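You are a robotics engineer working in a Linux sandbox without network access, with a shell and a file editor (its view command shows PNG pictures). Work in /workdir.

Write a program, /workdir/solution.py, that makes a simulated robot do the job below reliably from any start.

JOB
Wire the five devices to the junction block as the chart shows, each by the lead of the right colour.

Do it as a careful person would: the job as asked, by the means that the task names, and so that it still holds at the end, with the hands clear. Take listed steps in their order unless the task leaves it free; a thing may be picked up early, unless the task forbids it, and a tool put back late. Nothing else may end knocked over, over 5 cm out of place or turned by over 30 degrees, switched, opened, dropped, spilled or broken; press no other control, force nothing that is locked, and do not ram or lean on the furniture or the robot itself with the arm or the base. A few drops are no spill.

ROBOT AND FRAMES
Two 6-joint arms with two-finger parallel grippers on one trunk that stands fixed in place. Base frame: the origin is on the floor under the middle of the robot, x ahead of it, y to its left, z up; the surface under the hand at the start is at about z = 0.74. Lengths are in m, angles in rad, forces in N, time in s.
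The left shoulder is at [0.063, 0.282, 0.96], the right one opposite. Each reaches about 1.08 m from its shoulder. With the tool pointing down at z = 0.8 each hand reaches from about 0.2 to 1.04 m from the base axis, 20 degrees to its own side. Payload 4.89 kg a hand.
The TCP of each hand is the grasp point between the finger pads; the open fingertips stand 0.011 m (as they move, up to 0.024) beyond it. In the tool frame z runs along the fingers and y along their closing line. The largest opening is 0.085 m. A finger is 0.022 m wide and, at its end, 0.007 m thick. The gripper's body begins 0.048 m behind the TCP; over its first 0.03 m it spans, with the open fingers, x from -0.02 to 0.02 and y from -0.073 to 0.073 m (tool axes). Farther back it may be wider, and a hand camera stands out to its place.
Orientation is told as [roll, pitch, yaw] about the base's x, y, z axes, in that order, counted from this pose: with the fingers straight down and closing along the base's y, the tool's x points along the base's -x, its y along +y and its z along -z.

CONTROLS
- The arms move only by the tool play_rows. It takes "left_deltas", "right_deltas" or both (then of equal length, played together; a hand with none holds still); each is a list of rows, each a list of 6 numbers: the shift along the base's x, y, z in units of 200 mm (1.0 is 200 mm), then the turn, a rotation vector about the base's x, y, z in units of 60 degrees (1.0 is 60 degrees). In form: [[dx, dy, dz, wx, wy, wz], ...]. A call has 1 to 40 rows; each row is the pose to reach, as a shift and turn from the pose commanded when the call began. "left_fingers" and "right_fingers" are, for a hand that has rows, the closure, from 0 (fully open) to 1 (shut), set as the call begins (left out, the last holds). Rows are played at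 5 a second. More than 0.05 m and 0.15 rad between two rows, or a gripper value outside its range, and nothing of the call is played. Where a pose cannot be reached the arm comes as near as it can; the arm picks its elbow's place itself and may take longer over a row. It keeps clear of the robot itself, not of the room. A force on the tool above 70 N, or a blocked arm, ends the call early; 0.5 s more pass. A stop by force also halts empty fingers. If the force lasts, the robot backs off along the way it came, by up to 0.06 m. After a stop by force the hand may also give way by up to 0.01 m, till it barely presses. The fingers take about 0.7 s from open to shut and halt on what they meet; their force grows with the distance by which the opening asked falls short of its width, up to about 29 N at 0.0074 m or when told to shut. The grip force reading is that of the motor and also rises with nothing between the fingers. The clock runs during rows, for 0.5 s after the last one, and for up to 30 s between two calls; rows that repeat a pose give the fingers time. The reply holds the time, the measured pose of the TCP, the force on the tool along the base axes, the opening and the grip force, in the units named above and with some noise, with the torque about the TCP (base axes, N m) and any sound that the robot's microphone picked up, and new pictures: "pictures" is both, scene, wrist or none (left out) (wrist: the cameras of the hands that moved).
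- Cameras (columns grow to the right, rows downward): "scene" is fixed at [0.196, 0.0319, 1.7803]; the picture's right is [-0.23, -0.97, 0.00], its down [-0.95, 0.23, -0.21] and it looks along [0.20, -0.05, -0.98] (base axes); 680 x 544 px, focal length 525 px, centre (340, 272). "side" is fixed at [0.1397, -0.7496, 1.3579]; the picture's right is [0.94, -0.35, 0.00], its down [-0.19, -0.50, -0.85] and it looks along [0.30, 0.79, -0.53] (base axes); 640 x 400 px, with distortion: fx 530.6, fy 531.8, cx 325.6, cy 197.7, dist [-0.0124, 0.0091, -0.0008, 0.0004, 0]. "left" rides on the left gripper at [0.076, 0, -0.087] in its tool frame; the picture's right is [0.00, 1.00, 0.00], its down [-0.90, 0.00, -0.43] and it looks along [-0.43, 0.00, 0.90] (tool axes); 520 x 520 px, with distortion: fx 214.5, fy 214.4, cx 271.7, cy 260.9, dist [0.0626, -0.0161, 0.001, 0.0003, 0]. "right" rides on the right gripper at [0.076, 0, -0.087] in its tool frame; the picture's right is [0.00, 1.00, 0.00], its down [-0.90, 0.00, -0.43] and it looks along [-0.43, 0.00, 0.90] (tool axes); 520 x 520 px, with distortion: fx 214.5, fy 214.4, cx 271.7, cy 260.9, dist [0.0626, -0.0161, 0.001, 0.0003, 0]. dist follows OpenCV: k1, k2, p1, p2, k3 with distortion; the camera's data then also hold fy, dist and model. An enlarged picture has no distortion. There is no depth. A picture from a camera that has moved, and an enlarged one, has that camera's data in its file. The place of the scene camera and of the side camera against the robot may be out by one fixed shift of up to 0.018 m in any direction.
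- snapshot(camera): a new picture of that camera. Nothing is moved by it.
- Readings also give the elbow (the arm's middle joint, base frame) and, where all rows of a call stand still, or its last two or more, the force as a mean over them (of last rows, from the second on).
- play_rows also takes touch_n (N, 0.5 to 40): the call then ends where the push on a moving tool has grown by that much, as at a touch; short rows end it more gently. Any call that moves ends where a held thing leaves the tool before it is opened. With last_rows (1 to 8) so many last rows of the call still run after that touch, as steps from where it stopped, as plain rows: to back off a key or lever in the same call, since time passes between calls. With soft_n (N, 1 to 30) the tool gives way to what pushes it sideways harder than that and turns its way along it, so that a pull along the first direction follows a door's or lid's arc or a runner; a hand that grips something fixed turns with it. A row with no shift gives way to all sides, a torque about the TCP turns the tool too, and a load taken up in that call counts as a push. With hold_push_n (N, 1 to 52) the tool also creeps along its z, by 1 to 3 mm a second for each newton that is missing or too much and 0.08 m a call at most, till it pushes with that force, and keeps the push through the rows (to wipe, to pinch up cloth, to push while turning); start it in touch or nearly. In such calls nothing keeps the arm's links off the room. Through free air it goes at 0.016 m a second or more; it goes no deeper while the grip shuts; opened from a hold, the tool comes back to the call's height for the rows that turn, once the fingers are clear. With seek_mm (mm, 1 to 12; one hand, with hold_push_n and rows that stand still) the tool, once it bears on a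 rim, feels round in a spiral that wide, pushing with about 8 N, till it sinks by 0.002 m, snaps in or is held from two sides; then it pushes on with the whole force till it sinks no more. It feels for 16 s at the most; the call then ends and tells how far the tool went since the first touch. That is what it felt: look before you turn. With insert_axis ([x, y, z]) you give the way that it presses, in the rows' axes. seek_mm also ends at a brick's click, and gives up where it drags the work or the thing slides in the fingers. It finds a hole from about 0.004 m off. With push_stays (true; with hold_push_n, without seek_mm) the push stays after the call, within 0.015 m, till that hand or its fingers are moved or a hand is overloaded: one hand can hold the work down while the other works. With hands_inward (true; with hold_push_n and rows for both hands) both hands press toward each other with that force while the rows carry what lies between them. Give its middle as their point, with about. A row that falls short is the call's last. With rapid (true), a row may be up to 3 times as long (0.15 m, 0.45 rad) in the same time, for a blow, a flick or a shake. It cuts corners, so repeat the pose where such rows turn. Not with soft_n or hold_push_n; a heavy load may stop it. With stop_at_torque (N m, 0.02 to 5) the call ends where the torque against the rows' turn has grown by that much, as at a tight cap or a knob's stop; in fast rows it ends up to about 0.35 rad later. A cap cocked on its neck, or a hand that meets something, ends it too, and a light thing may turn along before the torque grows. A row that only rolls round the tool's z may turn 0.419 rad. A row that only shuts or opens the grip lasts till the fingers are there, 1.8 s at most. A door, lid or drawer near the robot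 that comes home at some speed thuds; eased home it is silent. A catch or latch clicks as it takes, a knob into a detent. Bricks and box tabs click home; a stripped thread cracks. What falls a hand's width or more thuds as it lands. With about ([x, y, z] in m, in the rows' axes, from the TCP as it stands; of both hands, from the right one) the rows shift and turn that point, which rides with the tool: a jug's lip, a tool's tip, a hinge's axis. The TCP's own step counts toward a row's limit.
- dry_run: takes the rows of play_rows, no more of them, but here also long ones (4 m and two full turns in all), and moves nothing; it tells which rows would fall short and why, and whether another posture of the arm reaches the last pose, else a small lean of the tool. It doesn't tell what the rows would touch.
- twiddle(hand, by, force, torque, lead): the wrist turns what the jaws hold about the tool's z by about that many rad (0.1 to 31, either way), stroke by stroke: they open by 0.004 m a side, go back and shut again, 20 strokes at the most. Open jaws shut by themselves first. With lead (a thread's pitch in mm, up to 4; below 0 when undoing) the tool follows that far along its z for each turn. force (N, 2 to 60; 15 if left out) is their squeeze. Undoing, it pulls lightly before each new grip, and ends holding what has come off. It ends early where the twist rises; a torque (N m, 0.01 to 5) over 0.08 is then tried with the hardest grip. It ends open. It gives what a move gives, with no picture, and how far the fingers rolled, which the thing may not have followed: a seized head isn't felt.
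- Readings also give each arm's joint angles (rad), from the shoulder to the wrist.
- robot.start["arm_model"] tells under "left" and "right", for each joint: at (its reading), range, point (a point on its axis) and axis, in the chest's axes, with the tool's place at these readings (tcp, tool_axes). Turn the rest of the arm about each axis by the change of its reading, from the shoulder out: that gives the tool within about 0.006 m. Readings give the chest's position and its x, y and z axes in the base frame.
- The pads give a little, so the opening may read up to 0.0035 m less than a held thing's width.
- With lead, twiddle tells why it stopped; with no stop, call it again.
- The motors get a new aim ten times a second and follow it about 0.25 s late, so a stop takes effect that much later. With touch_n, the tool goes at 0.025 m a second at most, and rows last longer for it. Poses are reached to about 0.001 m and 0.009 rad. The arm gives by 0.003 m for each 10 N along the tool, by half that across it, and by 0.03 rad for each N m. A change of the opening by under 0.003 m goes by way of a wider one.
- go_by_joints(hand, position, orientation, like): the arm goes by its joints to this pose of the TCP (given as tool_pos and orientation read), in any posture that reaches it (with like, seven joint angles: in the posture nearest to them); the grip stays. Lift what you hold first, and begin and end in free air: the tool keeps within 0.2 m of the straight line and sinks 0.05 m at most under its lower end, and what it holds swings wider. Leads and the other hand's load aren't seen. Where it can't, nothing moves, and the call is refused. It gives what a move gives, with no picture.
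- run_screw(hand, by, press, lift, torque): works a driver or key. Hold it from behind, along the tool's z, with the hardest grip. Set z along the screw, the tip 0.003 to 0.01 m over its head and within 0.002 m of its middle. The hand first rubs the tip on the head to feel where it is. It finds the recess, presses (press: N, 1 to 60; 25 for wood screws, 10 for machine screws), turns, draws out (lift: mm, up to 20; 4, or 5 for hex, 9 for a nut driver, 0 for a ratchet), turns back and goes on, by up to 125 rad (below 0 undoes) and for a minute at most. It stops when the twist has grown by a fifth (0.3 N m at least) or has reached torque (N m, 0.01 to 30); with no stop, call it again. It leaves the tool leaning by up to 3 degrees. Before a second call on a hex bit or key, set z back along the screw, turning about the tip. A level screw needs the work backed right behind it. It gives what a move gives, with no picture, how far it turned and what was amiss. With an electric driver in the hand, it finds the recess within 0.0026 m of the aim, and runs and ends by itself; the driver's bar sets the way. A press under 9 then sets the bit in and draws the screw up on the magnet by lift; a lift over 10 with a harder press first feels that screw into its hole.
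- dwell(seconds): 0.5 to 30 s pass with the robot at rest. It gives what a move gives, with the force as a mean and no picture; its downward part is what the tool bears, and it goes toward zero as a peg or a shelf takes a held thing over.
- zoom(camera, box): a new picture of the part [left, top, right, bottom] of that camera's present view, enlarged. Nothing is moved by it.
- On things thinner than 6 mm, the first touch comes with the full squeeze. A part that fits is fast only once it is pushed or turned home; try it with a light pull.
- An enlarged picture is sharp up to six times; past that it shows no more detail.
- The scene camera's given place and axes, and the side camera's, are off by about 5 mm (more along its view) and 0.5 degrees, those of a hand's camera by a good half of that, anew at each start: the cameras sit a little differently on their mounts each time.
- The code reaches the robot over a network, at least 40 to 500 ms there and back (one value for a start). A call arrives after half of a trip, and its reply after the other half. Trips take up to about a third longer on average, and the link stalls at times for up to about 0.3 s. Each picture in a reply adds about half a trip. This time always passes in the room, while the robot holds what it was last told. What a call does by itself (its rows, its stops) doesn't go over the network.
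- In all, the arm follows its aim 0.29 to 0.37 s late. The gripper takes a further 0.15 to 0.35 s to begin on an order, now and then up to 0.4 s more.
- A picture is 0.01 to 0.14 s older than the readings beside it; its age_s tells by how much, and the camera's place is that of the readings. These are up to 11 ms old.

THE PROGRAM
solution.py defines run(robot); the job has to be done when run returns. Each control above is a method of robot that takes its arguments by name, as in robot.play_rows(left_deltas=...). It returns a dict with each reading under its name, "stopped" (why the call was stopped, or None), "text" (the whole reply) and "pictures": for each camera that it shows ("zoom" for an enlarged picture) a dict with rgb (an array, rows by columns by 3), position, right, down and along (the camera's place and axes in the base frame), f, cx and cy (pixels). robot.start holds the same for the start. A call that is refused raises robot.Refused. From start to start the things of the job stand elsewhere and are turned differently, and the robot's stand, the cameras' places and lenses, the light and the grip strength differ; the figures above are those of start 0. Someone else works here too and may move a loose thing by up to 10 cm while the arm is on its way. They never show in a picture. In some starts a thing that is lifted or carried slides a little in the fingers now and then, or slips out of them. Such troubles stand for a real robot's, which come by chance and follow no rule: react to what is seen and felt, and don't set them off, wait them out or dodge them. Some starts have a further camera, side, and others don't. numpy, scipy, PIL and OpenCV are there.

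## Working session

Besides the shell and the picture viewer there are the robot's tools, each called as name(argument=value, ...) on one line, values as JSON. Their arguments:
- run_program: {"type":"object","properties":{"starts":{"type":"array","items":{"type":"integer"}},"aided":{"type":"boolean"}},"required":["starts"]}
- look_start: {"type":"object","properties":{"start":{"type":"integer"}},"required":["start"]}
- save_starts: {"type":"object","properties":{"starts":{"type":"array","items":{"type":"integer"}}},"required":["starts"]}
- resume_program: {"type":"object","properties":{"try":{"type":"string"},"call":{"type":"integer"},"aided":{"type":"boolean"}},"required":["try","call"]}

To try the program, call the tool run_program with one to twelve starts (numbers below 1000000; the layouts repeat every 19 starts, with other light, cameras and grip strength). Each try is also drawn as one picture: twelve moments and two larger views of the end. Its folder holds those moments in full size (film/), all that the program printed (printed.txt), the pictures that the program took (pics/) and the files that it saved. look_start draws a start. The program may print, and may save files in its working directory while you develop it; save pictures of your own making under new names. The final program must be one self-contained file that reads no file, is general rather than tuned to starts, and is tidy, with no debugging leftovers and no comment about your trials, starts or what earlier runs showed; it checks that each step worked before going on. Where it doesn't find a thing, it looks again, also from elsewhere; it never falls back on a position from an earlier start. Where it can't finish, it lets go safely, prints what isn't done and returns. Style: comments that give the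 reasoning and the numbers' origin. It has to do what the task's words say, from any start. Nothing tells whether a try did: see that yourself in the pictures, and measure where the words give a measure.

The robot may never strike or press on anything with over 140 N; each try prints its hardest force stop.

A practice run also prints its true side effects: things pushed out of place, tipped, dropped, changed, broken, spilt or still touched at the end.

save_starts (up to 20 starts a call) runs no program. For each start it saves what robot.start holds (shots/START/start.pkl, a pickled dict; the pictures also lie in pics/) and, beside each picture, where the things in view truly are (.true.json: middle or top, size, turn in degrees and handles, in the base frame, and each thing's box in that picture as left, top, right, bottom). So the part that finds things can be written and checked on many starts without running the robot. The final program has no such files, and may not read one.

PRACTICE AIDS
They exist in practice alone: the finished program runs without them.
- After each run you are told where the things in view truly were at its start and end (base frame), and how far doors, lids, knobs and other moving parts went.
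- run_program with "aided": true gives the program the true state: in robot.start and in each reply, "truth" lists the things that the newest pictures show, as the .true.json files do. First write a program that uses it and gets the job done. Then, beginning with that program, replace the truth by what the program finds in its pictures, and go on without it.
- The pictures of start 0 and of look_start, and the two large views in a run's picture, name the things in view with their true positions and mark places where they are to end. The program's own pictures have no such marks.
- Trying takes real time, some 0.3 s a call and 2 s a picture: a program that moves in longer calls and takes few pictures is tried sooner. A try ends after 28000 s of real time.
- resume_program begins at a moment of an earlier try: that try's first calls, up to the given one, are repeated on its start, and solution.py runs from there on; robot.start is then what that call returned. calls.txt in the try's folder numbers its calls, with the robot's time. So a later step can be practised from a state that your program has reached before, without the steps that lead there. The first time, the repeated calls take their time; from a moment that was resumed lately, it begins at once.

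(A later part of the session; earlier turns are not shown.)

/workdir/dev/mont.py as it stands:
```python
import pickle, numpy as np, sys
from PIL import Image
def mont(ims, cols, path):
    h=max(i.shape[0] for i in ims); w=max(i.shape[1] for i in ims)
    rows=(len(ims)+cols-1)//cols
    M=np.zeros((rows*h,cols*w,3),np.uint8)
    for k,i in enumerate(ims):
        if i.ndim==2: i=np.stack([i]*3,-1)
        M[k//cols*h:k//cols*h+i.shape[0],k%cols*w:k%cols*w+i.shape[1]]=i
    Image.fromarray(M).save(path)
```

```bash
cd /workdir; ls -R runs/002_start0; cat runs/002_start0/calls.txt | cut -c1-200; head -c 1500 runs/002_start0/printed.txt; cd dev; python3 -c "
from mont import *
import glob
fs=sorted(glob.glob('../runs/002_start0/pics/*zoom*.png'))
print([(f,Image.open(f).size) for f in fs])
mont([np.array(Image.open(f).convert('RGB')) for f in fs[:4]],2,'../v/a.png')
mont([np.array(Image.open(f).convert('RGB')) for f in fs[4:]],3,'../v/b.png')
"; cat ../runs/002_start0/pics/*zoom*.json | head -c 3000
```

```text
runs/002_start0:
calls.txt
film
film.png
pics
printed.txt
solution.py

runs/002_start0/film:
00_0s.png
01_0s.png
02_5s.png
03_5s.png
04_11s.png
05_11s.png
06_17s.png
07_17s.png
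08_18s.png
09_18s.png
10_20s.png
11_20s.png

runs/002_start0/pics:
000_left.json
000_left.png
000_right.json
000_right.png
000_scene.json
000_scene.png
000_side.json
000_side.png
002_right.json
002_right.png
002_scene.json
002_scene.png
003_zoom.json
003_zoom.png
004_zoom.json
004_zoom.png
005_zoom.json
005_zoom.png
006_zoom.json
006_zoom.png
007_right.json
007_right.png
008_zoom.json
008_zoom.png
009_right.json
009_right.png
011_zoom.json
011_zoom.png
012_right.json
012_right.png
013_zoom.json
013_zoom.png
014_right.json
014_right.png
015_right.json
015_right.png
017_right.json
017_right.png
017_scene.json
017_scene.png
018_right.json
018_right.png
1 2.6 s play_rows
2 4.9 s play_rows
3 5.1 s zoom
4 5.3 s zoom
5 5.4 s zoom
6 5.6 s zoom
7 8.4 s play_rows
8 8.5 s zoom
9 10.5 s play_rows
10 10.6 s zoom
11 12.7 s play_rows
12 12.9 s zoom
13 14.8 s play_rows
14 16.4 s play_rows
15 18.2 s play_rows
16 20.0 s play_rows
{'stopped': None, 'clock': 0.0, 'left_tool_pos': [0.6944, 0.2986, 1.0197], 'left_orientation': [0.0, 0.0, 0.0], 'left_wrist_force': [-0.2, 0.8, -0.1], 'left_torque': [-0.05, 0.02, 0.01], 'left_grip_width': 0.0855, 'left_grip_force': 0.0, 'left_joint angles': [-0.019, 0.365, 0.0, 1.452, 1.817, 1.571, -0.019], 'left_elbow': [0.2112, 0.4165, 1.3585], 'right_tool_pos': [0.5292, -0.1848, 1.052], 'right_orientation': [0.0, 0.0, 0.0], 'right_wrist_force': [-0.1, 0.1, -0.5], 'right_torque': [0.0, -0.05, -0.03], 'right_grip_width': 0.0852, 'right_grip_force': 0.1, 'right_joint angles': [0.206, 0.061, 0.0, 1.742, 1.803, 1.571, 0.206], 'right_elbow': [0.0856, -0.4101, 1.3837], 'chest position': [-0.0, 0.0, 0.9602], 'chest axes': [[1.0, 0.0, 0.0], [0.0, 1.0, 0.0], [0.0, 0.0, 1.0]], 'truth': [{'name': 'yellow lead', 'centre': [0.569, 0.233, 0.743], 'corners': [[0.522, 0.127,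 0.747], [0.56, 0.105, 0.747], [0.602, 0.337, 0.742], [0.571, 0.341, 0.742]], 'top_z': 0.747}, {'name': 'yellow plug', 'centre': [0.511, 0.107, 0.747], 'size': [0.014, 0.014, 0.05], 'yaw': 101.0, 'tilt': 91, 'foot_top_z': [0.74, 0.755]}, {'name': 'yellow plug', 'centre': [0.549, 0.085, 0.747], 'size': [0.014, 0.014, 0.05], 'yaw': 1.0, 'tilt': 91, 'foot_top_z': [0.739, 0.755]}, {'name': 'blue lead', 'centre': [0.504, -0.249, 0.745], 'corners': [[0.483, -0.349, 0.742], [0.518, -0.351, 0.742], [0.529, -0.134, 0.747], [0.492, -0.127, 0.747]], 'top_z': 0.749}, {'name': 'blue plug', 'centre': [0.489, -0.105, 0.747], 'size': [('../runs/002_start0/pics/003_zoom.png', (680, 544)), ('../runs/002_start0/pics/004_zoom.png', (680, 544)), ('../runs/002_start0/pics/005_zoom.png', (680, 544)), ('../runs/002_start0/pics/006_zoom.png', (680, 544)), ('../runs/002_start0/pics/008_zoom.png', (520, 520)), ('../runs/002_start0/pics/011_zoom.png', (520, 520)), ('../runs/002_start0/pics/013_zoom.png', (520, 520))]
{"position": [0.196, 0.0319, 1.7803], "right": [-0.2316, -0.9728, 0.0], "down": [-0.9513, 0.2265, -0.209], "along": [0.2033, -0.0484, -0.9779], "f": 1981.7, "cx": 831.1, "cy": 619.6, "age_s": 0.023}{"position": [0.196, 0.0319, 1.7803], "right": [-0.2316, -0.9728, 0.0], "down": [-0.9513, 0.2265, -0.209], "along": [0.2033, -0.0484, -0.9779], "f": 2098.3, "cx": 360.0, "cy": 720.0, "age_s": 0.027}{"position": [0.196, 0.0319, 1.7803], "right": [-0.2316, -0.9728, 0.0], "down": [-0.9513, 0.2265, -0.209], "along": [0.2033, -0.0484, -0.9779], "f": 2972.5, "cx": -283.3, "cy": 1048.3, "age_s": 0.044}{"position": [0.196, 0.0319, 1.7803], "right": [-0.2316, -0.9728, 0.0], "down": [-0.9513, 0.2265, -0.209], "along": [0.2033, -0.0484, -0.9779], "f": 3170.7, "cx": 249.3, "cy": 193.4, "age_s": 0.028}{"position":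 [0.4384, -0.1996, 0.879], "right": [0.0052, 1.0, -0.0053], "down": [0.505, 0.0019, 0.8632], "along": [0.8632, -0.0072, -0.505], "f": 565.1, "cx": 264.3, "cy": 338.9, "age_s": 0.046}{"position": [0.4372, -0.0006, 0.8788], "right": [-0.001, 1.0, -0.0006], "down": [0.4975, 0.001, 0.8675], "along": [0.8675, 0.0005, -0.4974], "f": 565.1, "cx": 264.3, "cy": 338.9, "age_s": 0.015}{"position": [0.4385, 0.1977, 0.8783], "right": [-0.0056, 1.0, 0.0044], "down": [0.5041, -0.0009, 0.8636], "along": [0.8637, 0.0071, -0.504], "f": 565.1, "cx": 264.3, "cy": 338.9, "age_s": 0.041}
```

View /workdir/v/a.png

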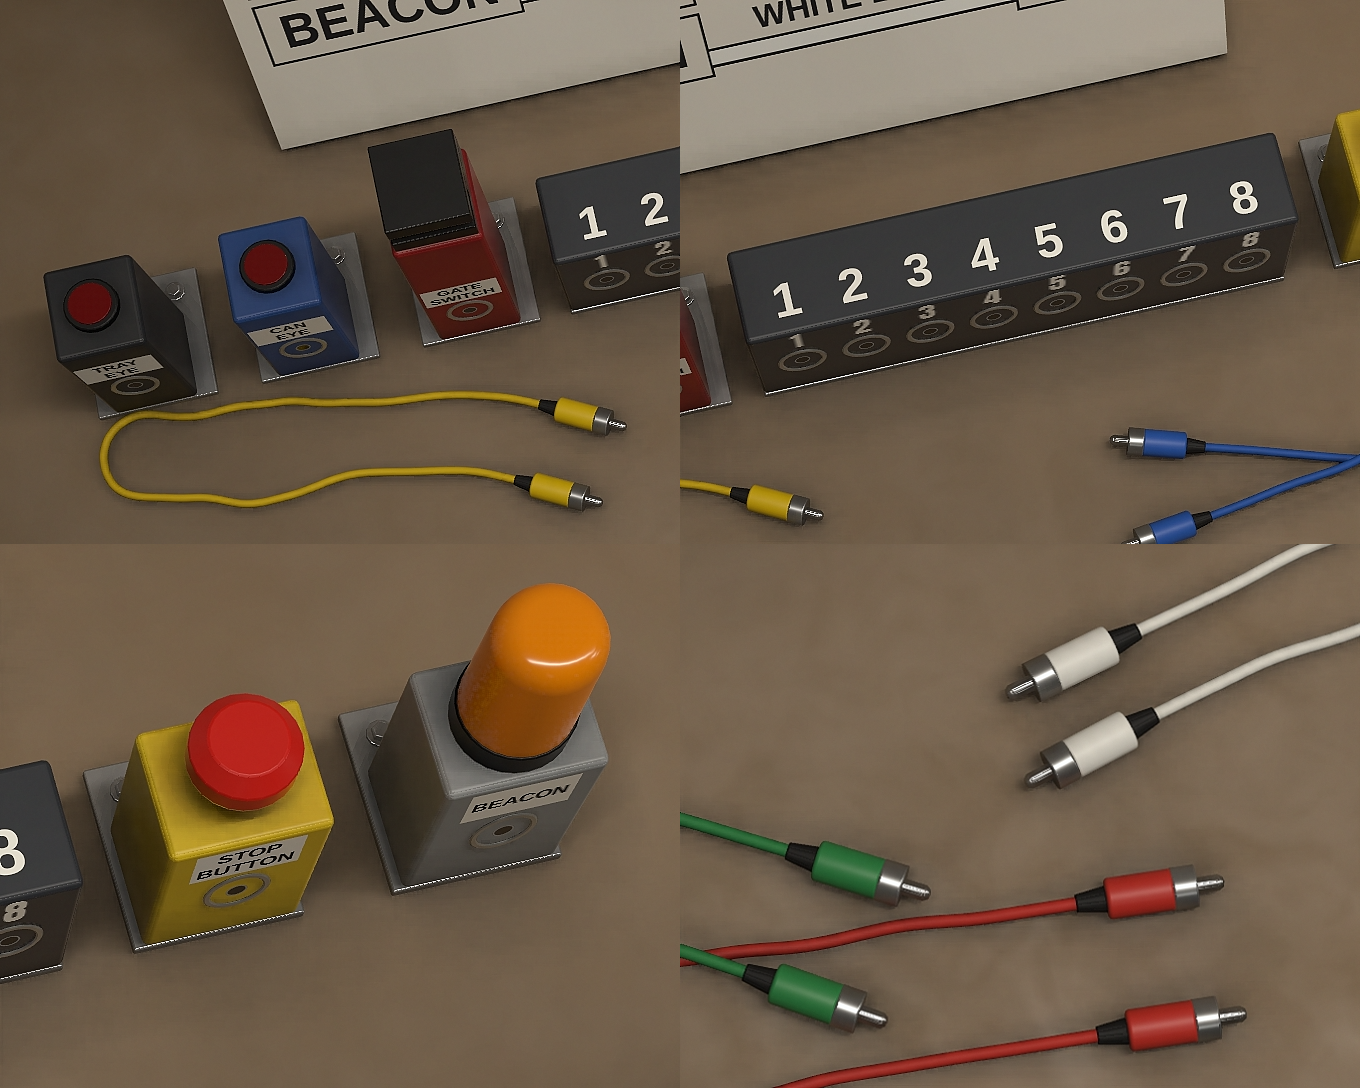

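View /workdir/v/b.png

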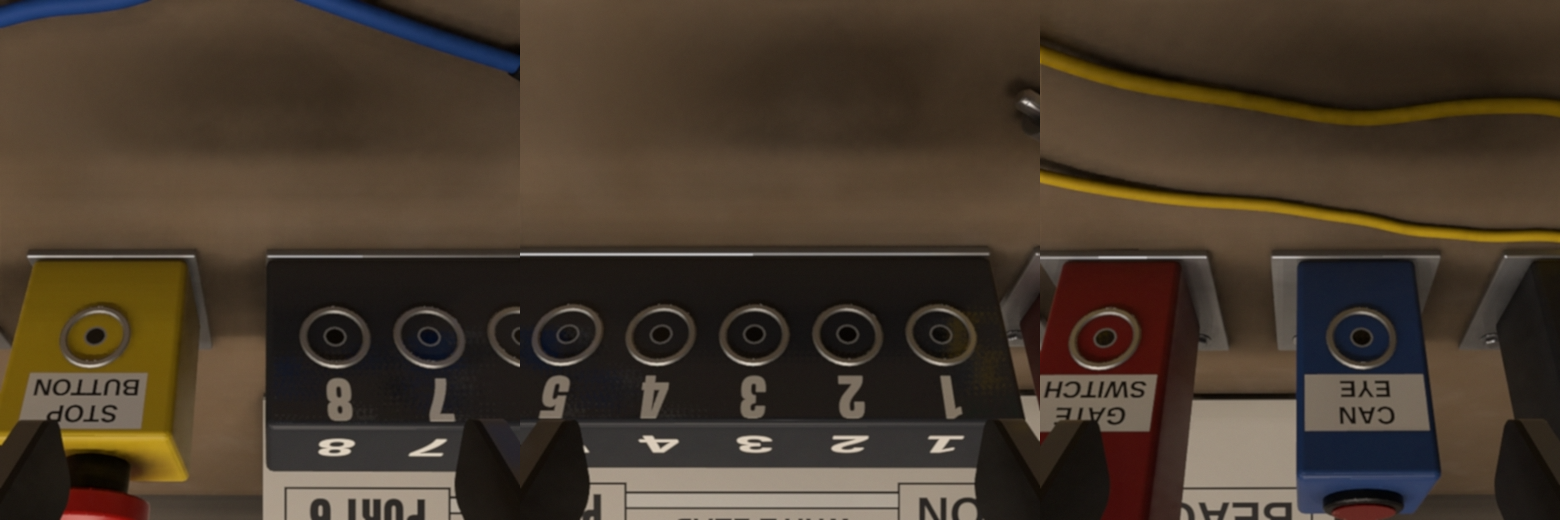

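```bash
cd /workdir/dev; python3 -c "
from mont import *
import glob
fs=sorted(glob.glob('../runs/002_start0/pics/*right*.png'))[2:]
print(fs)
mont([np.array(Image.open(f).convert('RGB')) for f in fs[1:]],3,'../v/a.png')
"
```

```text
['../runs/002_start0/pics/007_right.png', '../runs/002_start0/pics/009_right.png', '../runs/002_start0/pics/012_right.png', '../runs/002_start0/pics/014_right.png', '../runs/002_start0/pics/015_right.png', '../runs/002_start0/pics/017_right.png', '../runs/002_start0/pics/018_right.png']
```

View /workdir/v/a.png

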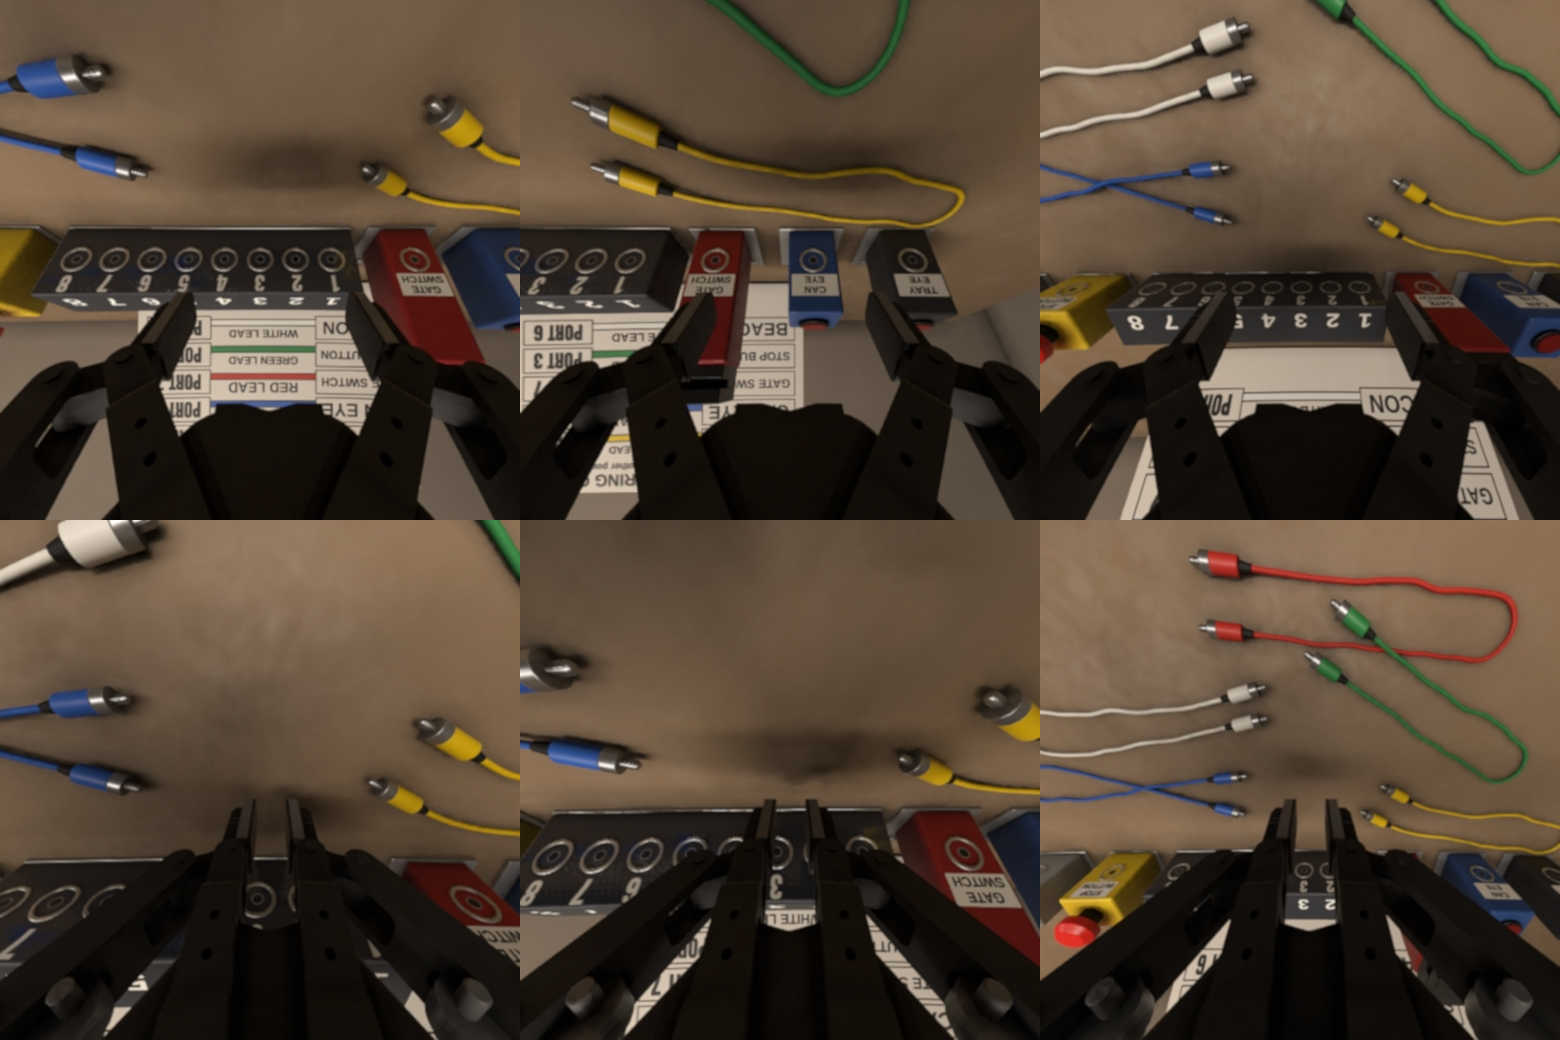

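View /workdir/runs/002_start0/film.png

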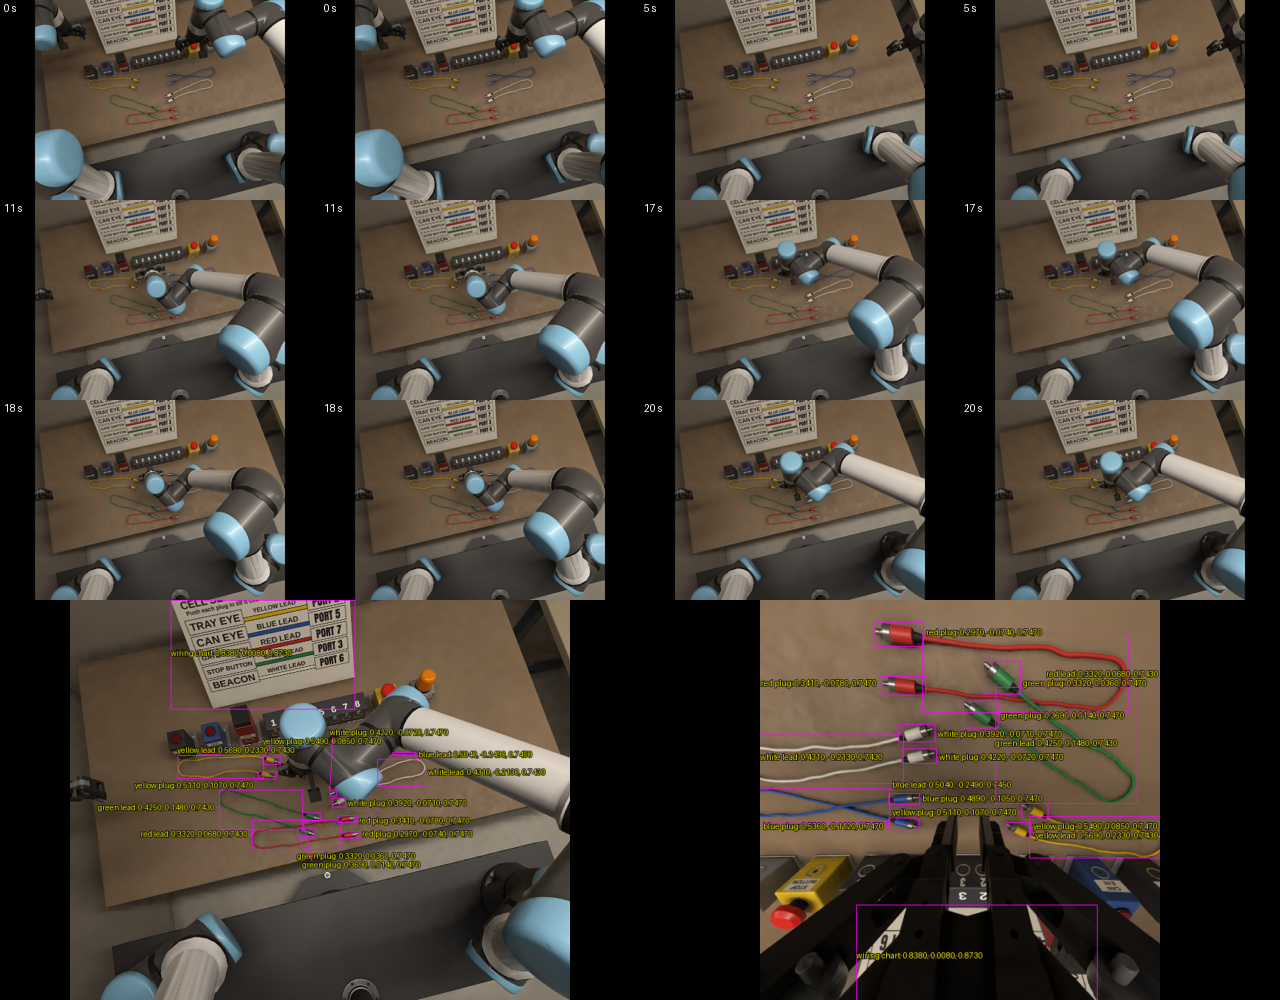

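```bash
cd /workdir/dev; cat > geo.py <<'E'
import json, numpy as np, cv2, glob, pickle
from PIL import Image
from mont import mont
def load(f):
    p=json.load(open(f.replace('.png','.json')))
    p={k:(np.array(v) if isinstance(v,list) else v) for k,v in p.items()}
    p['rgb']=np.array(Image.open(f).convert('RGB')); return p
def proj(p,X):
    X=np.asarray(X,float); d=X-p['position']
    x=d@p['right']/(d@p['along']); y=d@p['down']/(d@p['along'])
    if 'dist' in p and p['dist'] is not None:
        k1,k2,p1,p2,k3=p['dist']; r2=x*x+y*y; s=1+k1*r2+k2*r2**2+k3*r2**3
        x,y=x*s+2*p1*x*y+p2*(r2+2*x*x), y*s+p1*(r2+2*y*y)+2*p2*x*y
    return np.stack([p['f']*x+p['cx'],p.get('fy',p['f'])*y+p['cy']],-1)
def rect(p,O,U,V,w,h,res):
    u,v=np.meshgrid(np.arange(w)*res,np.arange(h)*res)
    X=np.array(O)+u[...,None]*np.array(U)+v[...,None]*np.array(V)
    q=proj(p,X).astype(np.float32)
    return cv2.remap(p['rgb'],q[...,0],q[...,1],cv2.INTER_CUBIC)
def ray(p,uv):
    K=np.array([[p['f'],0,p['cx']],[0,p.get('fy',p['f']),p['cy']],[0,0,1]])
    n=cv2.undistortPoints(np.array(uv,float).reshape(-1,1,2),K,p.get('dist'))[0,0]
    d=n[0]*p['right']+n[1]*p['down']+p['along']; return d/np.linalg.norm(d)
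def tri(obs):
    A=np.zeros((3,3));b=np.zeros(3)
    for p,uv in obs:
        d=ray(p,uv);M=np.eye(3)-np.outer(d,d);A+=M;b+=M@p['position']
    return np.linalg.solve(A,b)
E
python3 -c "
from geo import *
D='../runs/002_start0/pics/'
a,b,c=[load(D+n+'_zoom.png') for n in ('008','011','013')]
w=load(D+'009_right.png');w2=load(D+'012_right.png')
print(tri([(b,(420,334)),(w2,(108,260))]), tri([(a,(334,336)),(w,(80,259))]))
X=tri([(b,(420,334)),(w2,(108,260))])
ims=[rect(p,[X[0],0.38,0.92],[0,-1,0],[0,0,-1],1900,500,0.0004) for p in (w2,w,load(D+'007_right.png'))]
mont(ims,1,'../v/a.png')
"
cd ..; python3 -c "
import json,glob
for s in range(19):
    T={}
    for f in glob.glob(f'shots/{s}/pics/*.true.json'):
        for t in json.load(open(f))['things']:
            T[(t['name'],tuple(t['centre']))]=t
    print(s,len(T),[(k[0][0],k[1][2],t['tilt']) for k,t in T.items() if 'plug' in k[0] and (k[1][2]!=0.747 or abs(t['tilt']-90)>2)], set(k[0] for k in T if 'plug' not in k[0] and 'lead' not in k[0]))
"
```

```text
[0.6080193  0.05404882 0.77874978] [ 0.61296876 -0.17607393  0.77584833]
0 16 [] {'wiring chart'}
1 16 [('b', 0.748, 89), ('b', 0.748, 88), ('g', 0.748, 93)] {'wiring chart'}
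2 16 [] {'wiring chart'}
3 16 [('r', 0.748, 88)] {'wiring chart'}
4 16 [] {'wiring chart'}
5 16 [] {'wiring chart'}
6 16 [] {'wiring chart'}
7 15 [] set()
8 16 [] {'wiring chart'}
9 16 [] {'wiring chart'}
10 16 [] {'wiring chart'}
11 16 [] {'wiring chart'}
12 16 [] {'wiring chart'}
13 16 [] {'wiring chart'}
14 16 [] {'wiring chart'}
15 16 [] {'wiring chart'}
16 16 [('y', 0.748, 87), ('w', 0.748, 89)] {'wiring chart'}
17 16 [] {'wiring chart'}
18 16 [] {'wiring chart'}
```

View /workdir/v/a.png

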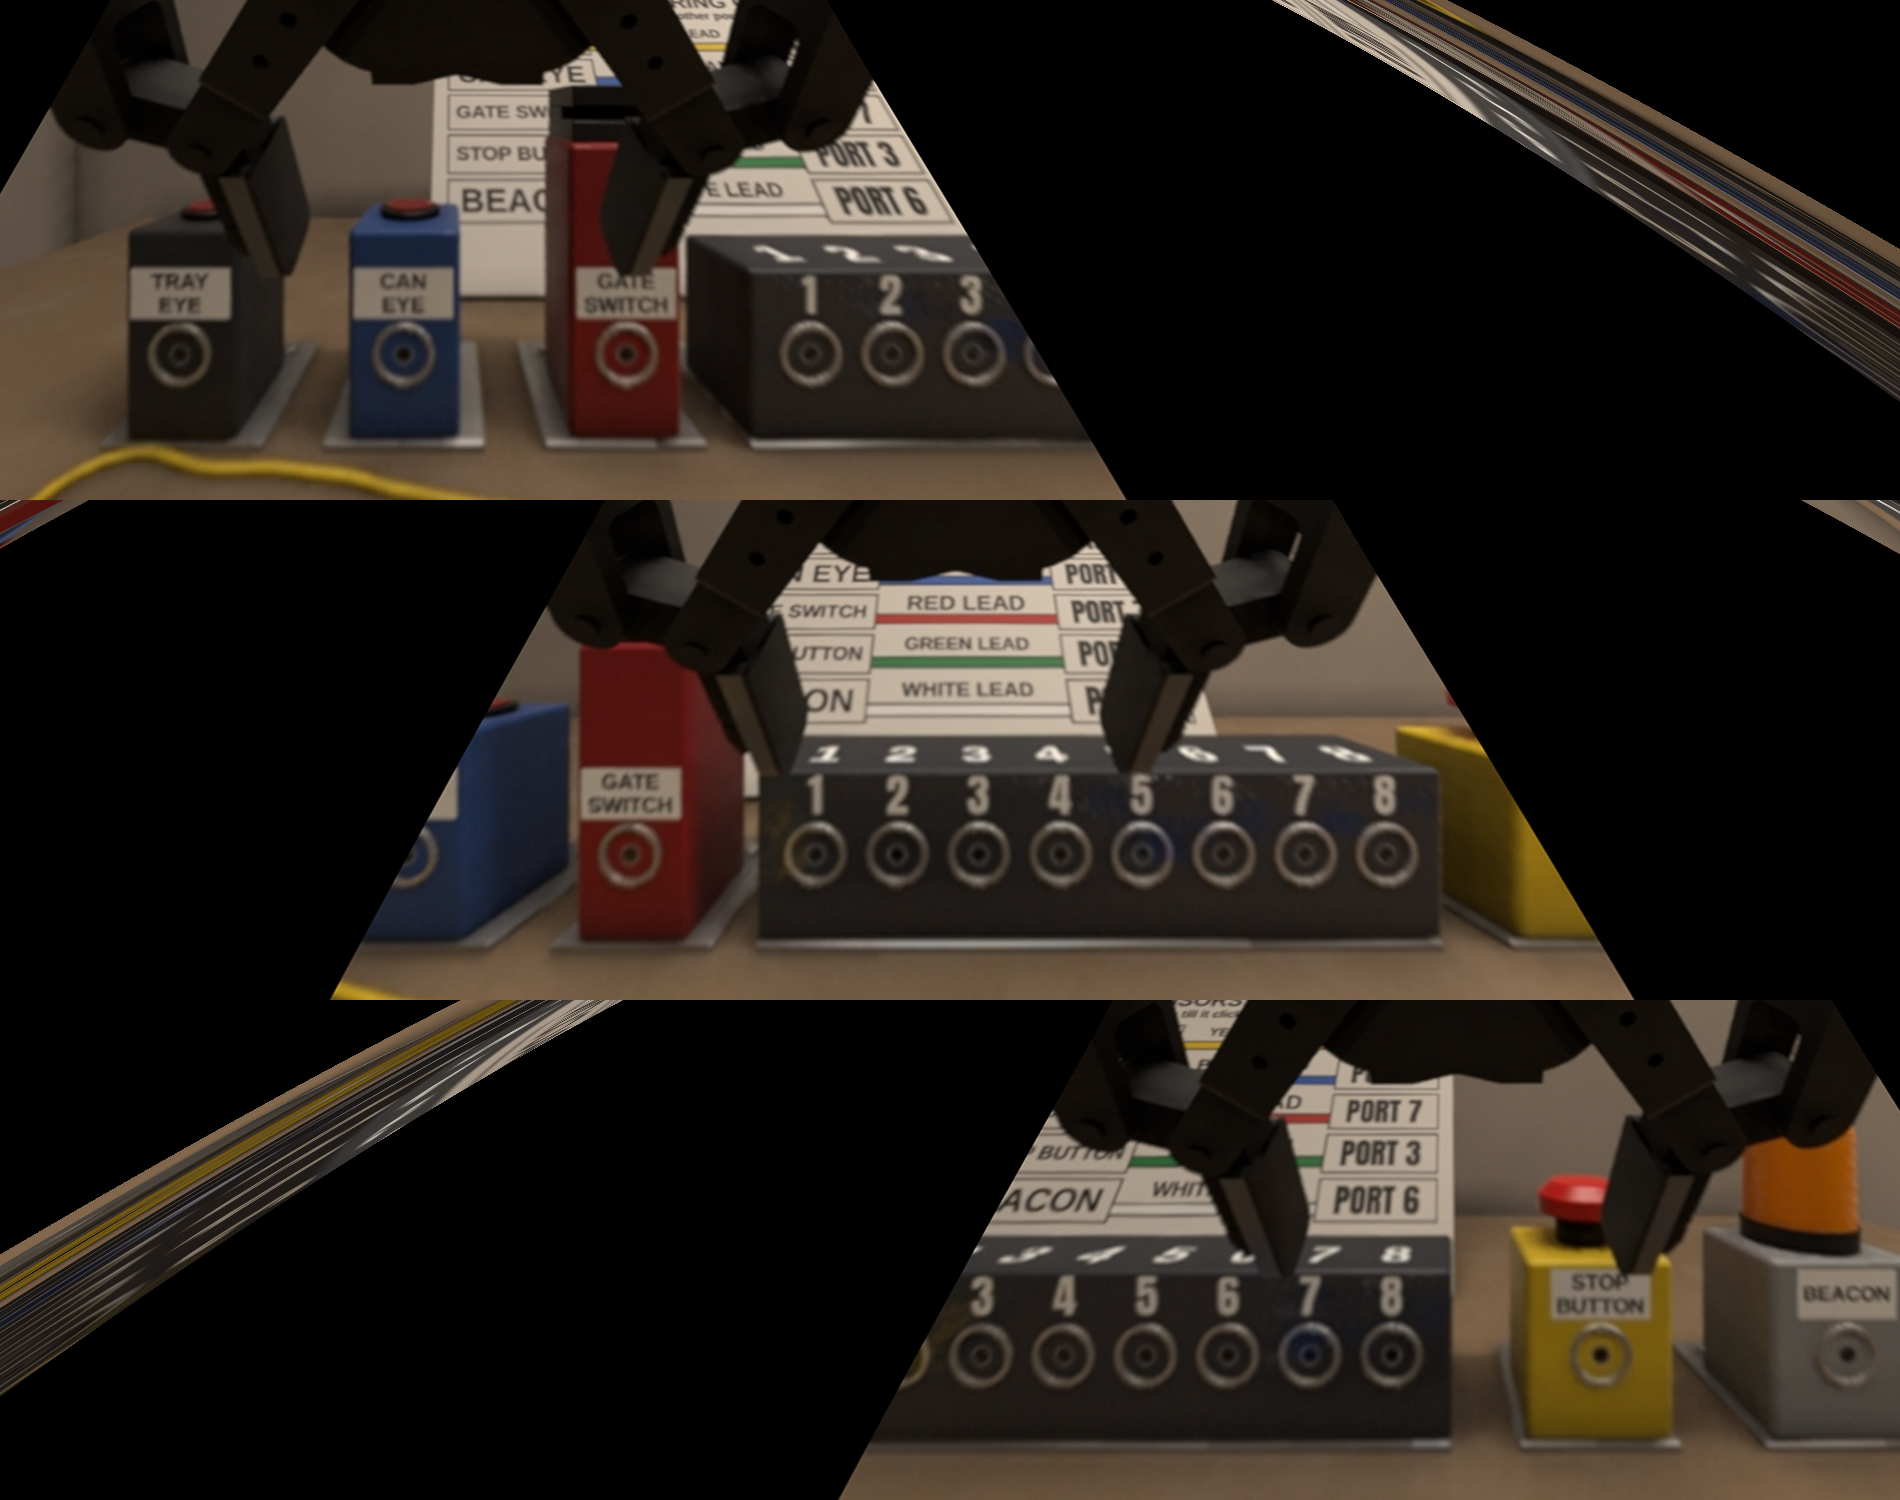

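```bash
cd /workdir/dev; python3 -c "
from geo import *
D='../runs/002_start0/pics/'
a=load(D+'006_zoom.png'); b=load(D+'003_zoom.png'); c=load(D+'018_right.png')
ims=[rect(a,[0.38,-0.02,0.747],[0,-1,0],[-1,0,0],1000,1000,0.0001),rect(b,[0.58,0.14,0.747],[0,-1,0],[-1,0,0],1000,1000,0.0001)]
mont(ims,2,'../v/a.png')
"
```

```text
(no output)
```

View /workdir/v/a.png

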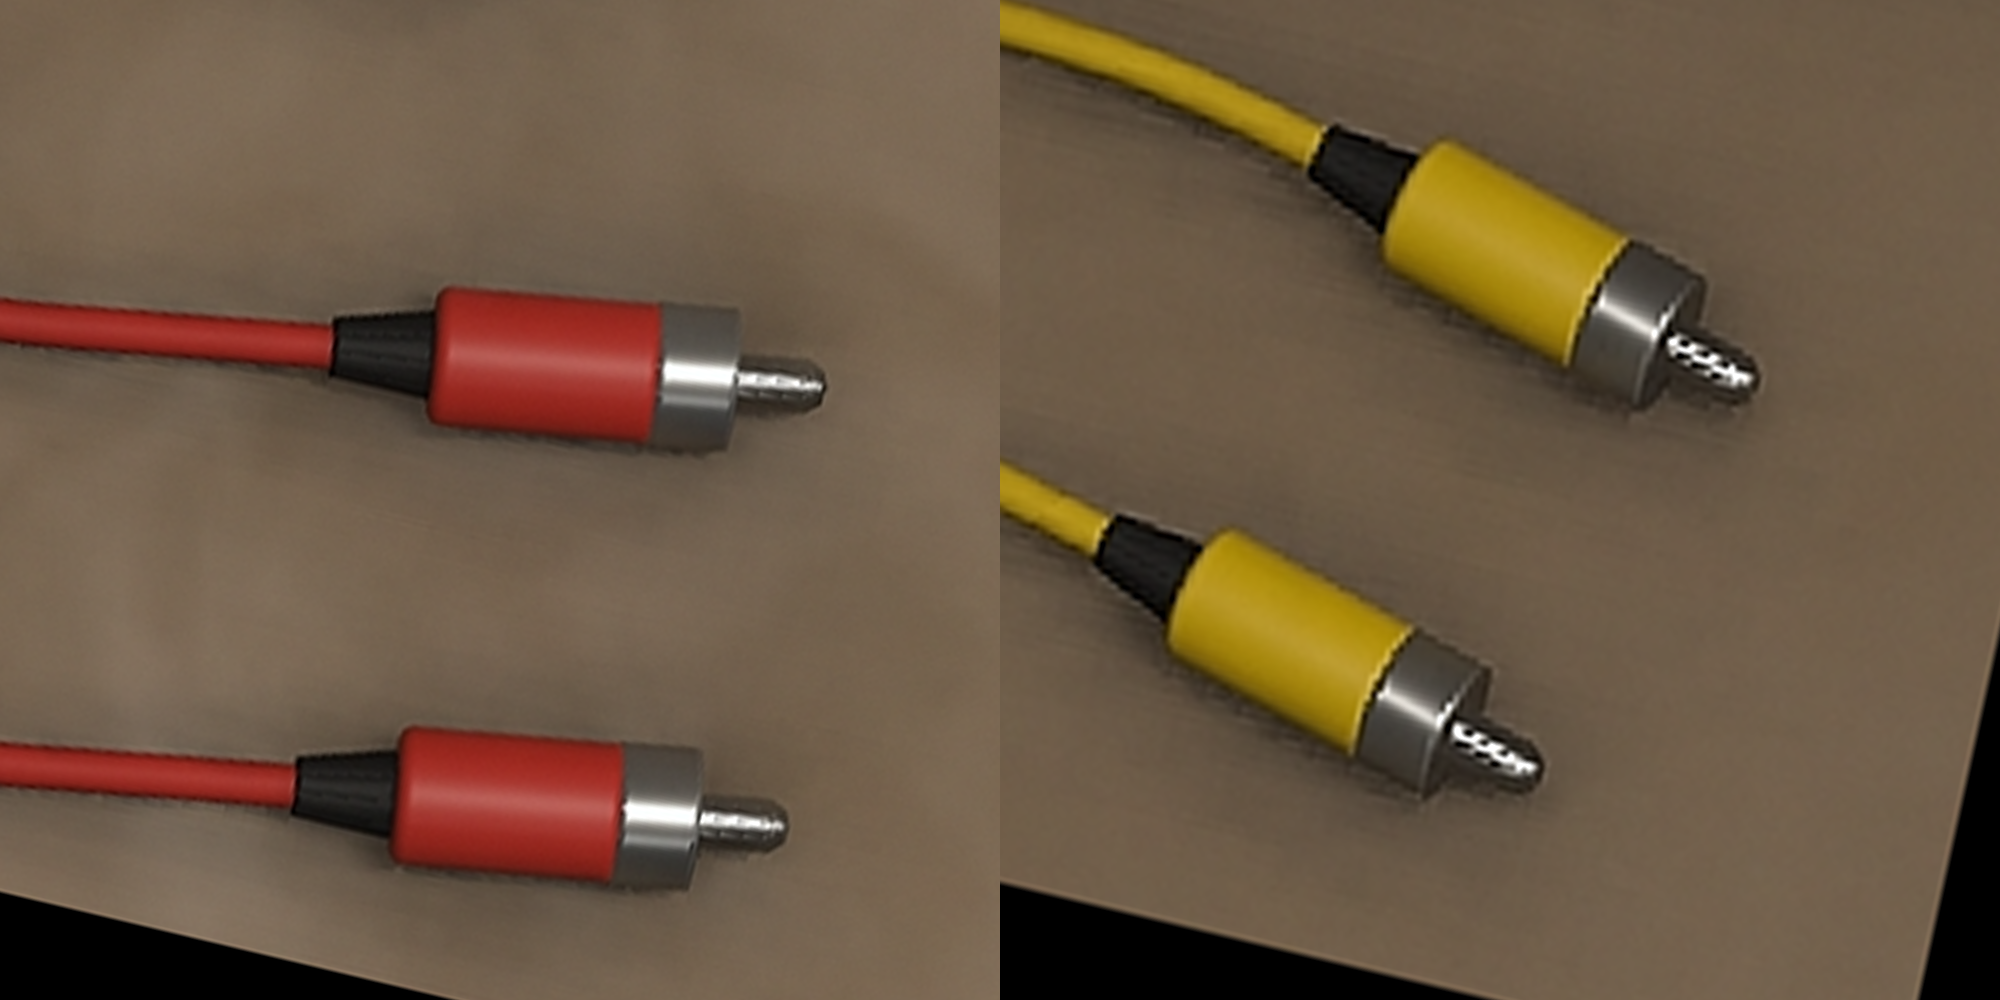

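```bash
cd /workdir; cat > dev/base.py <<'E'
import numpy as np, cv2, pickle, time
from scipy.spatial.transform import Rotation as Rot
R0=np.diag([-1.,1,-1])
def attitude(yaw,lean,roll=0): return Rot.from_euler('xyz',[roll,-lean,yaw])
class Arm:
    def __init__(s,robot,h):
        s.robot=robot;s.h=h;s.r=robot.start;s.sync()
    def sync(s):
        s.p=np.array(s.r[s.h+'_tool_pos']);s.R=Rot.from_euler('xyz',s.r[s.h+'_orientation'])
    def show(s,tag=''):
        r=s.r;h=s.h
        extra=[l for l in r['text'].split('\n') if not l.startswith(('left','right','chest','clock'))]
        print(tag,r['clock'],h,r[h+'_tool_pos'],r[h+'_orientation'],'F',r[h+'_wrist_force'],'T',r[h+'_torque'],'w',r[h+'_grip_width'],r[h+'_grip_force'],r['stopped'],extra)
    def move(s,p,R=None,step=0.035,turn=0.12,rest=1,fingers=None,tag='',**kw):
        R=s.R if R is None else R
        d=np.array(p)-s.p;w=(R*s.R.inv()).as_rotvec()
        n=int(max(np.linalg.norm(d)/step,np.linalg.norm(w)/turn))+1
        rows=[list(d*k/n/0.2)+list(w*k/n/(np.pi/3)) for k in range(1,n+1)]
        rows+=[rows[-1]]*rest
        if fingers is not None: kw[s.h+'_fingers']=fingers
        s.r=s.robot.play_rows(**{s.h+'_deltas':rows},**kw)
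        s.p=np.array(p,float);s.R=R
        if s.r['stopped']: s.sync()
        s.show(tag);return s.r
E
cat dev/base.py > solution.py; cat >> solution.py <<'E'
def run(robot):
    L=Arm(robot,'left');Rr=Arm(robot,'right')
    Rr.move([0.45,-0.45,1.05])
    th=0.44
    for p,yaw,lean in (([0.5,0.0,0.9],0,0.45),([0.52,0.1,0.84],-0.6,0.5),([0.52,-0.1,0.84],0.6,0.5),([0.55,0.05,0.86],0,0.1)):
        L.move(p,attitude(yaw,lean),pictures='wrist',rest=2)
        robot.zoom(camera='left',box=[140,120,400,380])
    yaw=np.radians(-118);a=np.array([np.cos(yaw),np.sin(yaw),0]);up=np.array([0,0,1.])
    c=np.array([0.549,0.085,0.747])-0.004*a
    g=c-0.007*a+0.0204*up
    L.move([0.5,0.1,0.9],attitude(yaw/2,th),fingers=0.7)
    L.move(g+0.05*up,attitude(yaw,th),pictures='wrist',rest=2)
    robot.zoom(camera='left',box=[190,170,350,330])
    L.move(g+0.008*up,step=0.015)
    L.move(g-0.005*up,step=0.002,touch_n=3,tag='touch',pictures='wrist')
    L.move(L.p+0.001*up,rest=2)
    print('grasp height',L.p)
    off=L.p[2]-0.747
    L.move(L.p,fingers=1.0,rest=5,pictures='wrist',tag='closed')
    robot.zoom(camera='left',box=[220,235,325,340])
    L.move(L.p+0.04*up,step=0.015,rest=2,tag='lift')
    robot.zoom(camera='left',box=[220,235,325,340])
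    S=np.array([0.610,0.054-0.033,0.777])
    ex=np.array([1.,0,0])
    pre=S-(0.007+0.029+0.012)*ex+off*up
    L.move(pre-0.03*ex+0.02*up,attitude(0,th),step=0.02,turn=0.1,pictures='both')
    L.move(pre,step=0.01,rest=2,pictures='wrist')
    robot.zoom(camera='left',box=[220,235,325,340])
    robot.zoom(camera='side',box=[330,160,490,260])
    Rr.move([0.55,-0.1,0.83],attitude(1.3,0.6),pictures='wrist')
    robot.zoom(camera='right',box=[190,170,350,330])
    print([t for t in L.r['truth'] if 'yellow' in t['name']])
E
```

```text
(no output)
```

run_program(starts=[0], aided=true)

```text
start 0: the program ran to its end; ended at 39 s after 25 calls; force stops 2, the hardest at 70 N; side effects: none; picture: runs/003_start0/film.png
truly, at the start (base frame, m): yellow lead middle [0.569, 0.233, 0.743]; yellow plug middle [0.511, 0.107, 0.747], turned 101.0 degrees; yellow plug middle [0.549, 0.085, 0.747], turned 1.0 degrees; blue lead middle [0.504, -0.249, 0.745]; blue plug middle [0.489, -0.105, 0.747], turned -8.0 degrees; blue plug middle [0.536, -0.112, 0.747], turned -126.0 degrees; red lead middle [0.332, 0.068, 0.743]; red plug middle [0.297, -0.074, 0.747], turned 99.0 degrees; red plug middle [0.341, -0.078, 0.747], turned 136.0 degrees; green lead middle [0.425, 0.148, 0.743]; green plug middle [0.332, 0.036, 0.747], turned -66.0 degrees; green plug middle [0.369, 0.014, 0.747], turned 23.0 degrees; white lead middle [0.431, -0.213, 0.743]; white plug middle [0.392, -0.071, 0.747], turned 172.0 degrees; white plug middle [0.422, -0.072, 0.747], turned 76.0 degrees; wiring chart middle [0.838, 0.008, 0.873], turned -90.0 degrees
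truly, at the end (base frame, m): yellow lead middle [0.569, 0.233, 0.743]; yellow plug middle [0.511, 0.107, 0.747], turned 101.0 degrees; yellow plug middle [0.549, 0.085, 0.747], turned 1.0 degrees; blue lead middle [0.504, -0.249, 0.745]; blue plug middle [0.489, -0.105, 0.747], turned -8.0 degrees; blue plug middle [0.536, -0.112, 0.747], turned -126.0 degrees; red lead middle [0.332, 0.068, 0.743]; red plug middle [0.297, -0.074, 0.747], turned 99.0 degrees; red plug middle [0.341, -0.078, 0.747], turned 136.0 degrees; green lead middle [0.425, 0.148, 0.743]; green plug middle [0.332, 0.036, 0.747], turned -66.0 degrees; green plug middle [0.369, 0.014, 0.747], turned 23.0 degrees; white lead middle [0.431, -0.213, 0.743]; white plug middle [0.392, -0.071, 0.747], turned 172.0 degrees; white plug middle [0.422, -0.072, 0.747], turned 76.0 degrees; wiring chart middle [0.838, 0.008, 0.873], turned -90.0 degrees
the readings are from after the stop); the commanded pose is now the measured one']
 21.6 left [0.5451, 0.0992, 0.8169] [0.14, -0.407, -1.967] F [-6.4, -2.6, -1.2] T [0.17, -0.32, -0.02] w 0.0259 0.1 stopped in row 4 (left hand): the force on the tool passed its limit at 70 N (the readings are from after the stop); the commanded pose is now the measured one ['stops so far: 2, the hardest at 70 N', 'stopped in row 4 (left hand): the force on the tool passed its limit at 70 N (the readings are from after the stop); the commanded pose is now the measured one']
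touch 22.3 left [0.5469, 0.0994, 0.8225] [0.159, -0.396, -1.977] F [-0.5, 0.0, 1.2] T [0.08, -0.01, -0.01] w 0.0285 1.1 stopped in row 1 (left hand): the force on the tool changed by as much as was asked; the commanded pose now lies on the row's line, as far along as the tool got ['stops so far: 2, the hardest at 70 N', "stopped in row 1 (left hand): the force on the tool changed by as much as was asked; the commanded pose now lies on the row's line, as far along as the tool got"]
 23.7 left [0.547, 0.0989, 0.8222] [0.162, -0.398, -1.974] F [-6.9, 2.3, 2.8] T [-0.11, -0.56, 0.23] w 0.0279 0.5 None ['stops so far: 2, the hardest at 70 N']
grasp height [0.5469 0.0994 0.8235]
closed 26.0 left [0.5477, 0.099, 0.8216] [0.143, -0.401, -1.974] F [-0.1, 0.2, 0.4] T [0.01, 0.02, 0.0] w 0.0 22.3 None ['stops so far: 2, the hardest at 70 N']
lift 27.9 left [0.5476, 0.099, 0.8618] [0.143, -0.401, -1.974] F [-0.3, 0.6, -0.1] T [0.01, 0.03, 0.03] w 0.0 22.0 None ['stops so far: 2, the hardest at 70 N']
 33.0 left [0.5321, 0.0203, 0.8718] [-0.016, -0.45, 0.004] F [-0.4, 0.0, 0.1] T [0.0, 0.01, 0.0] w 0.0 22.1 None ['stops so far: 2, the hardest at 70 N']
 35.0 left [0.5625, 0.0206, 0.852] [-0.016, -0.45, 0.002] F [-0.1, -0.6, 0.2] T [0.03, 0.01, 0.03] w 0.0 22.1 None ['stops so far: 2, the hardest at 70 N']
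 38.9 right [0.5511, -0.0991, 0.8294] [0.002, -0.597, 1.3] F [0.3, -0.8, -0.5] T [-0.02, 0.0, 0.0] w 0.0852 0.0 None ['stops so far: 2, the hardest at 70 N']
[{'name': 'yellow lead', 'centre': [0.569, 0.233, 0.743], 'corners': [[0.522, 0.127, 0.747], [0.56, 0.105, 0.747], [0.602, 0.337, 0.742], [0.571, 0.341, 0.742]], 'top_z': 0.747}, {'name': 'yellow plug', 'centre': [0.511, 0.107, 0.747], 'size': [0.014, 0.014, 0.05], 'yaw': 101.0, 'tilt': 91, 'foot_top_z': [0.74, 0.755]}, {'name': 'yellow plug', 'centre': [0.549, 0.085, 0.747], 'size': [0.014, 0.014, 0.05], 'yaw': 1.0, 'tilt': 91, 'foot_top_z': [0.739, 0.755]}]
```

```bash
cd /workdir; cut -c1-220 runs/003_start0/printed.txt | head -12; ls runs/003_start0/pics | grep png | tr '\n' ' '
```

```text
 2.6 right [0.4504, -0.4499, 1.05] [0.001, 0.0, 0.0] F [0.3, 0.4, -0.5] T [-0.01, -0.04, -0.03] w 0.0852 0.2 None []
 5.9 left [0.4996, 0.0003, 0.9001] [0.004, -0.45, 0.0] F [-0.1, 0.8, -0.3] T [0.02, 0.02, -0.04] w 0.0855 0.1 None []
 8.5 left [0.5203, 0.0993, 0.8404] [0.004, -0.497, -0.601] F [0.7, 0.2, 1.0] T [0.0, 0.01, 0.02] w 0.0855 0.0 None []
 12.0 left [0.5197, -0.1, 0.8398] [0.002, -0.501, 0.6] F [0.3, 0.5, -0.3] T [0.03, -0.03, 0.02] w 0.0855 0.0 None []
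 14.6 left [0.5499, 0.05, 0.8595] [0.002, -0.099, -0.002] F [0.0, 0.1, 0.6] T [-0.03, -0.02, -0.02] w 0.0855 0.1 None []
 17.5 left [0.5002, 0.1001, 0.9] [0.0, -0.442, -1.03] F [-0.6, -0.3, 0.0] T [0.01, -0.01, -0.01] w 0.0253 0.0 None []
 20.1 left [0.545, 0.0993, 0.8326] [0.089, -0.429, -1.958] F [-1.0, -0.5, -0.4] T [0.02, -0.04, -0.02] w 0.0253 0.1 stopped in row 10 (left hand): the force on the tool passed its limit at 70 N (the readings are from aft
 21.6 left [0.5451, 0.0992, 0.8169] [0.14, -0.407, -1.967] F [-6.4, -2.6, -1.2] T [0.17, -0.32, -0.02] w 0.0259 0.1 stopped in row 4 (left hand): the force on the tool passed its limit at 70 N (the readings are from afte
touch 22.3 left [0.5469, 0.0994, 0.8225] [0.159, -0.396, -1.977] F [-0.5, 0.0, 1.2] T [0.08, -0.01, -0.01] w 0.0285 1.1 stopped in row 1 (left hand): the force on the tool changed by as much as was asked; the commanded p
 23.7 left [0.547, 0.0989, 0.8222] [0.162, -0.398, -1.974] F [-6.9, 2.3, 2.8] T [-0.11, -0.56, 0.23] w 0.0279 0.5 None ['stops so far: 2, the hardest at 70 N']
grasp height [0.5469 0.0994 0.8235]
closed 26.0 left [0.5477, 0.099, 0.8216] [0.143, -0.401, -1.974] F [-0.1, 0.2, 0.4] T [0.01, 0.02, 0.0] w 0.0 22.3 None ['stops so far: 2, the hardest at 70 N']
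000_left.png 000_right.png 000_scene.png 000_side.png 002_left.png 004_zoom.png 005_left.png 006_zoom.png 007_left.png 009_zoom.png 010_left.png 011_zoom.png 014_left.png 015_zoom.png 017_left.png 020_left.png 021_zoom.png 023_zoom.png 024_left.png 024_scene.png 025_left.png 026_zoom.png 027_zoom.png 028_right.png 030_zoom.png 
```

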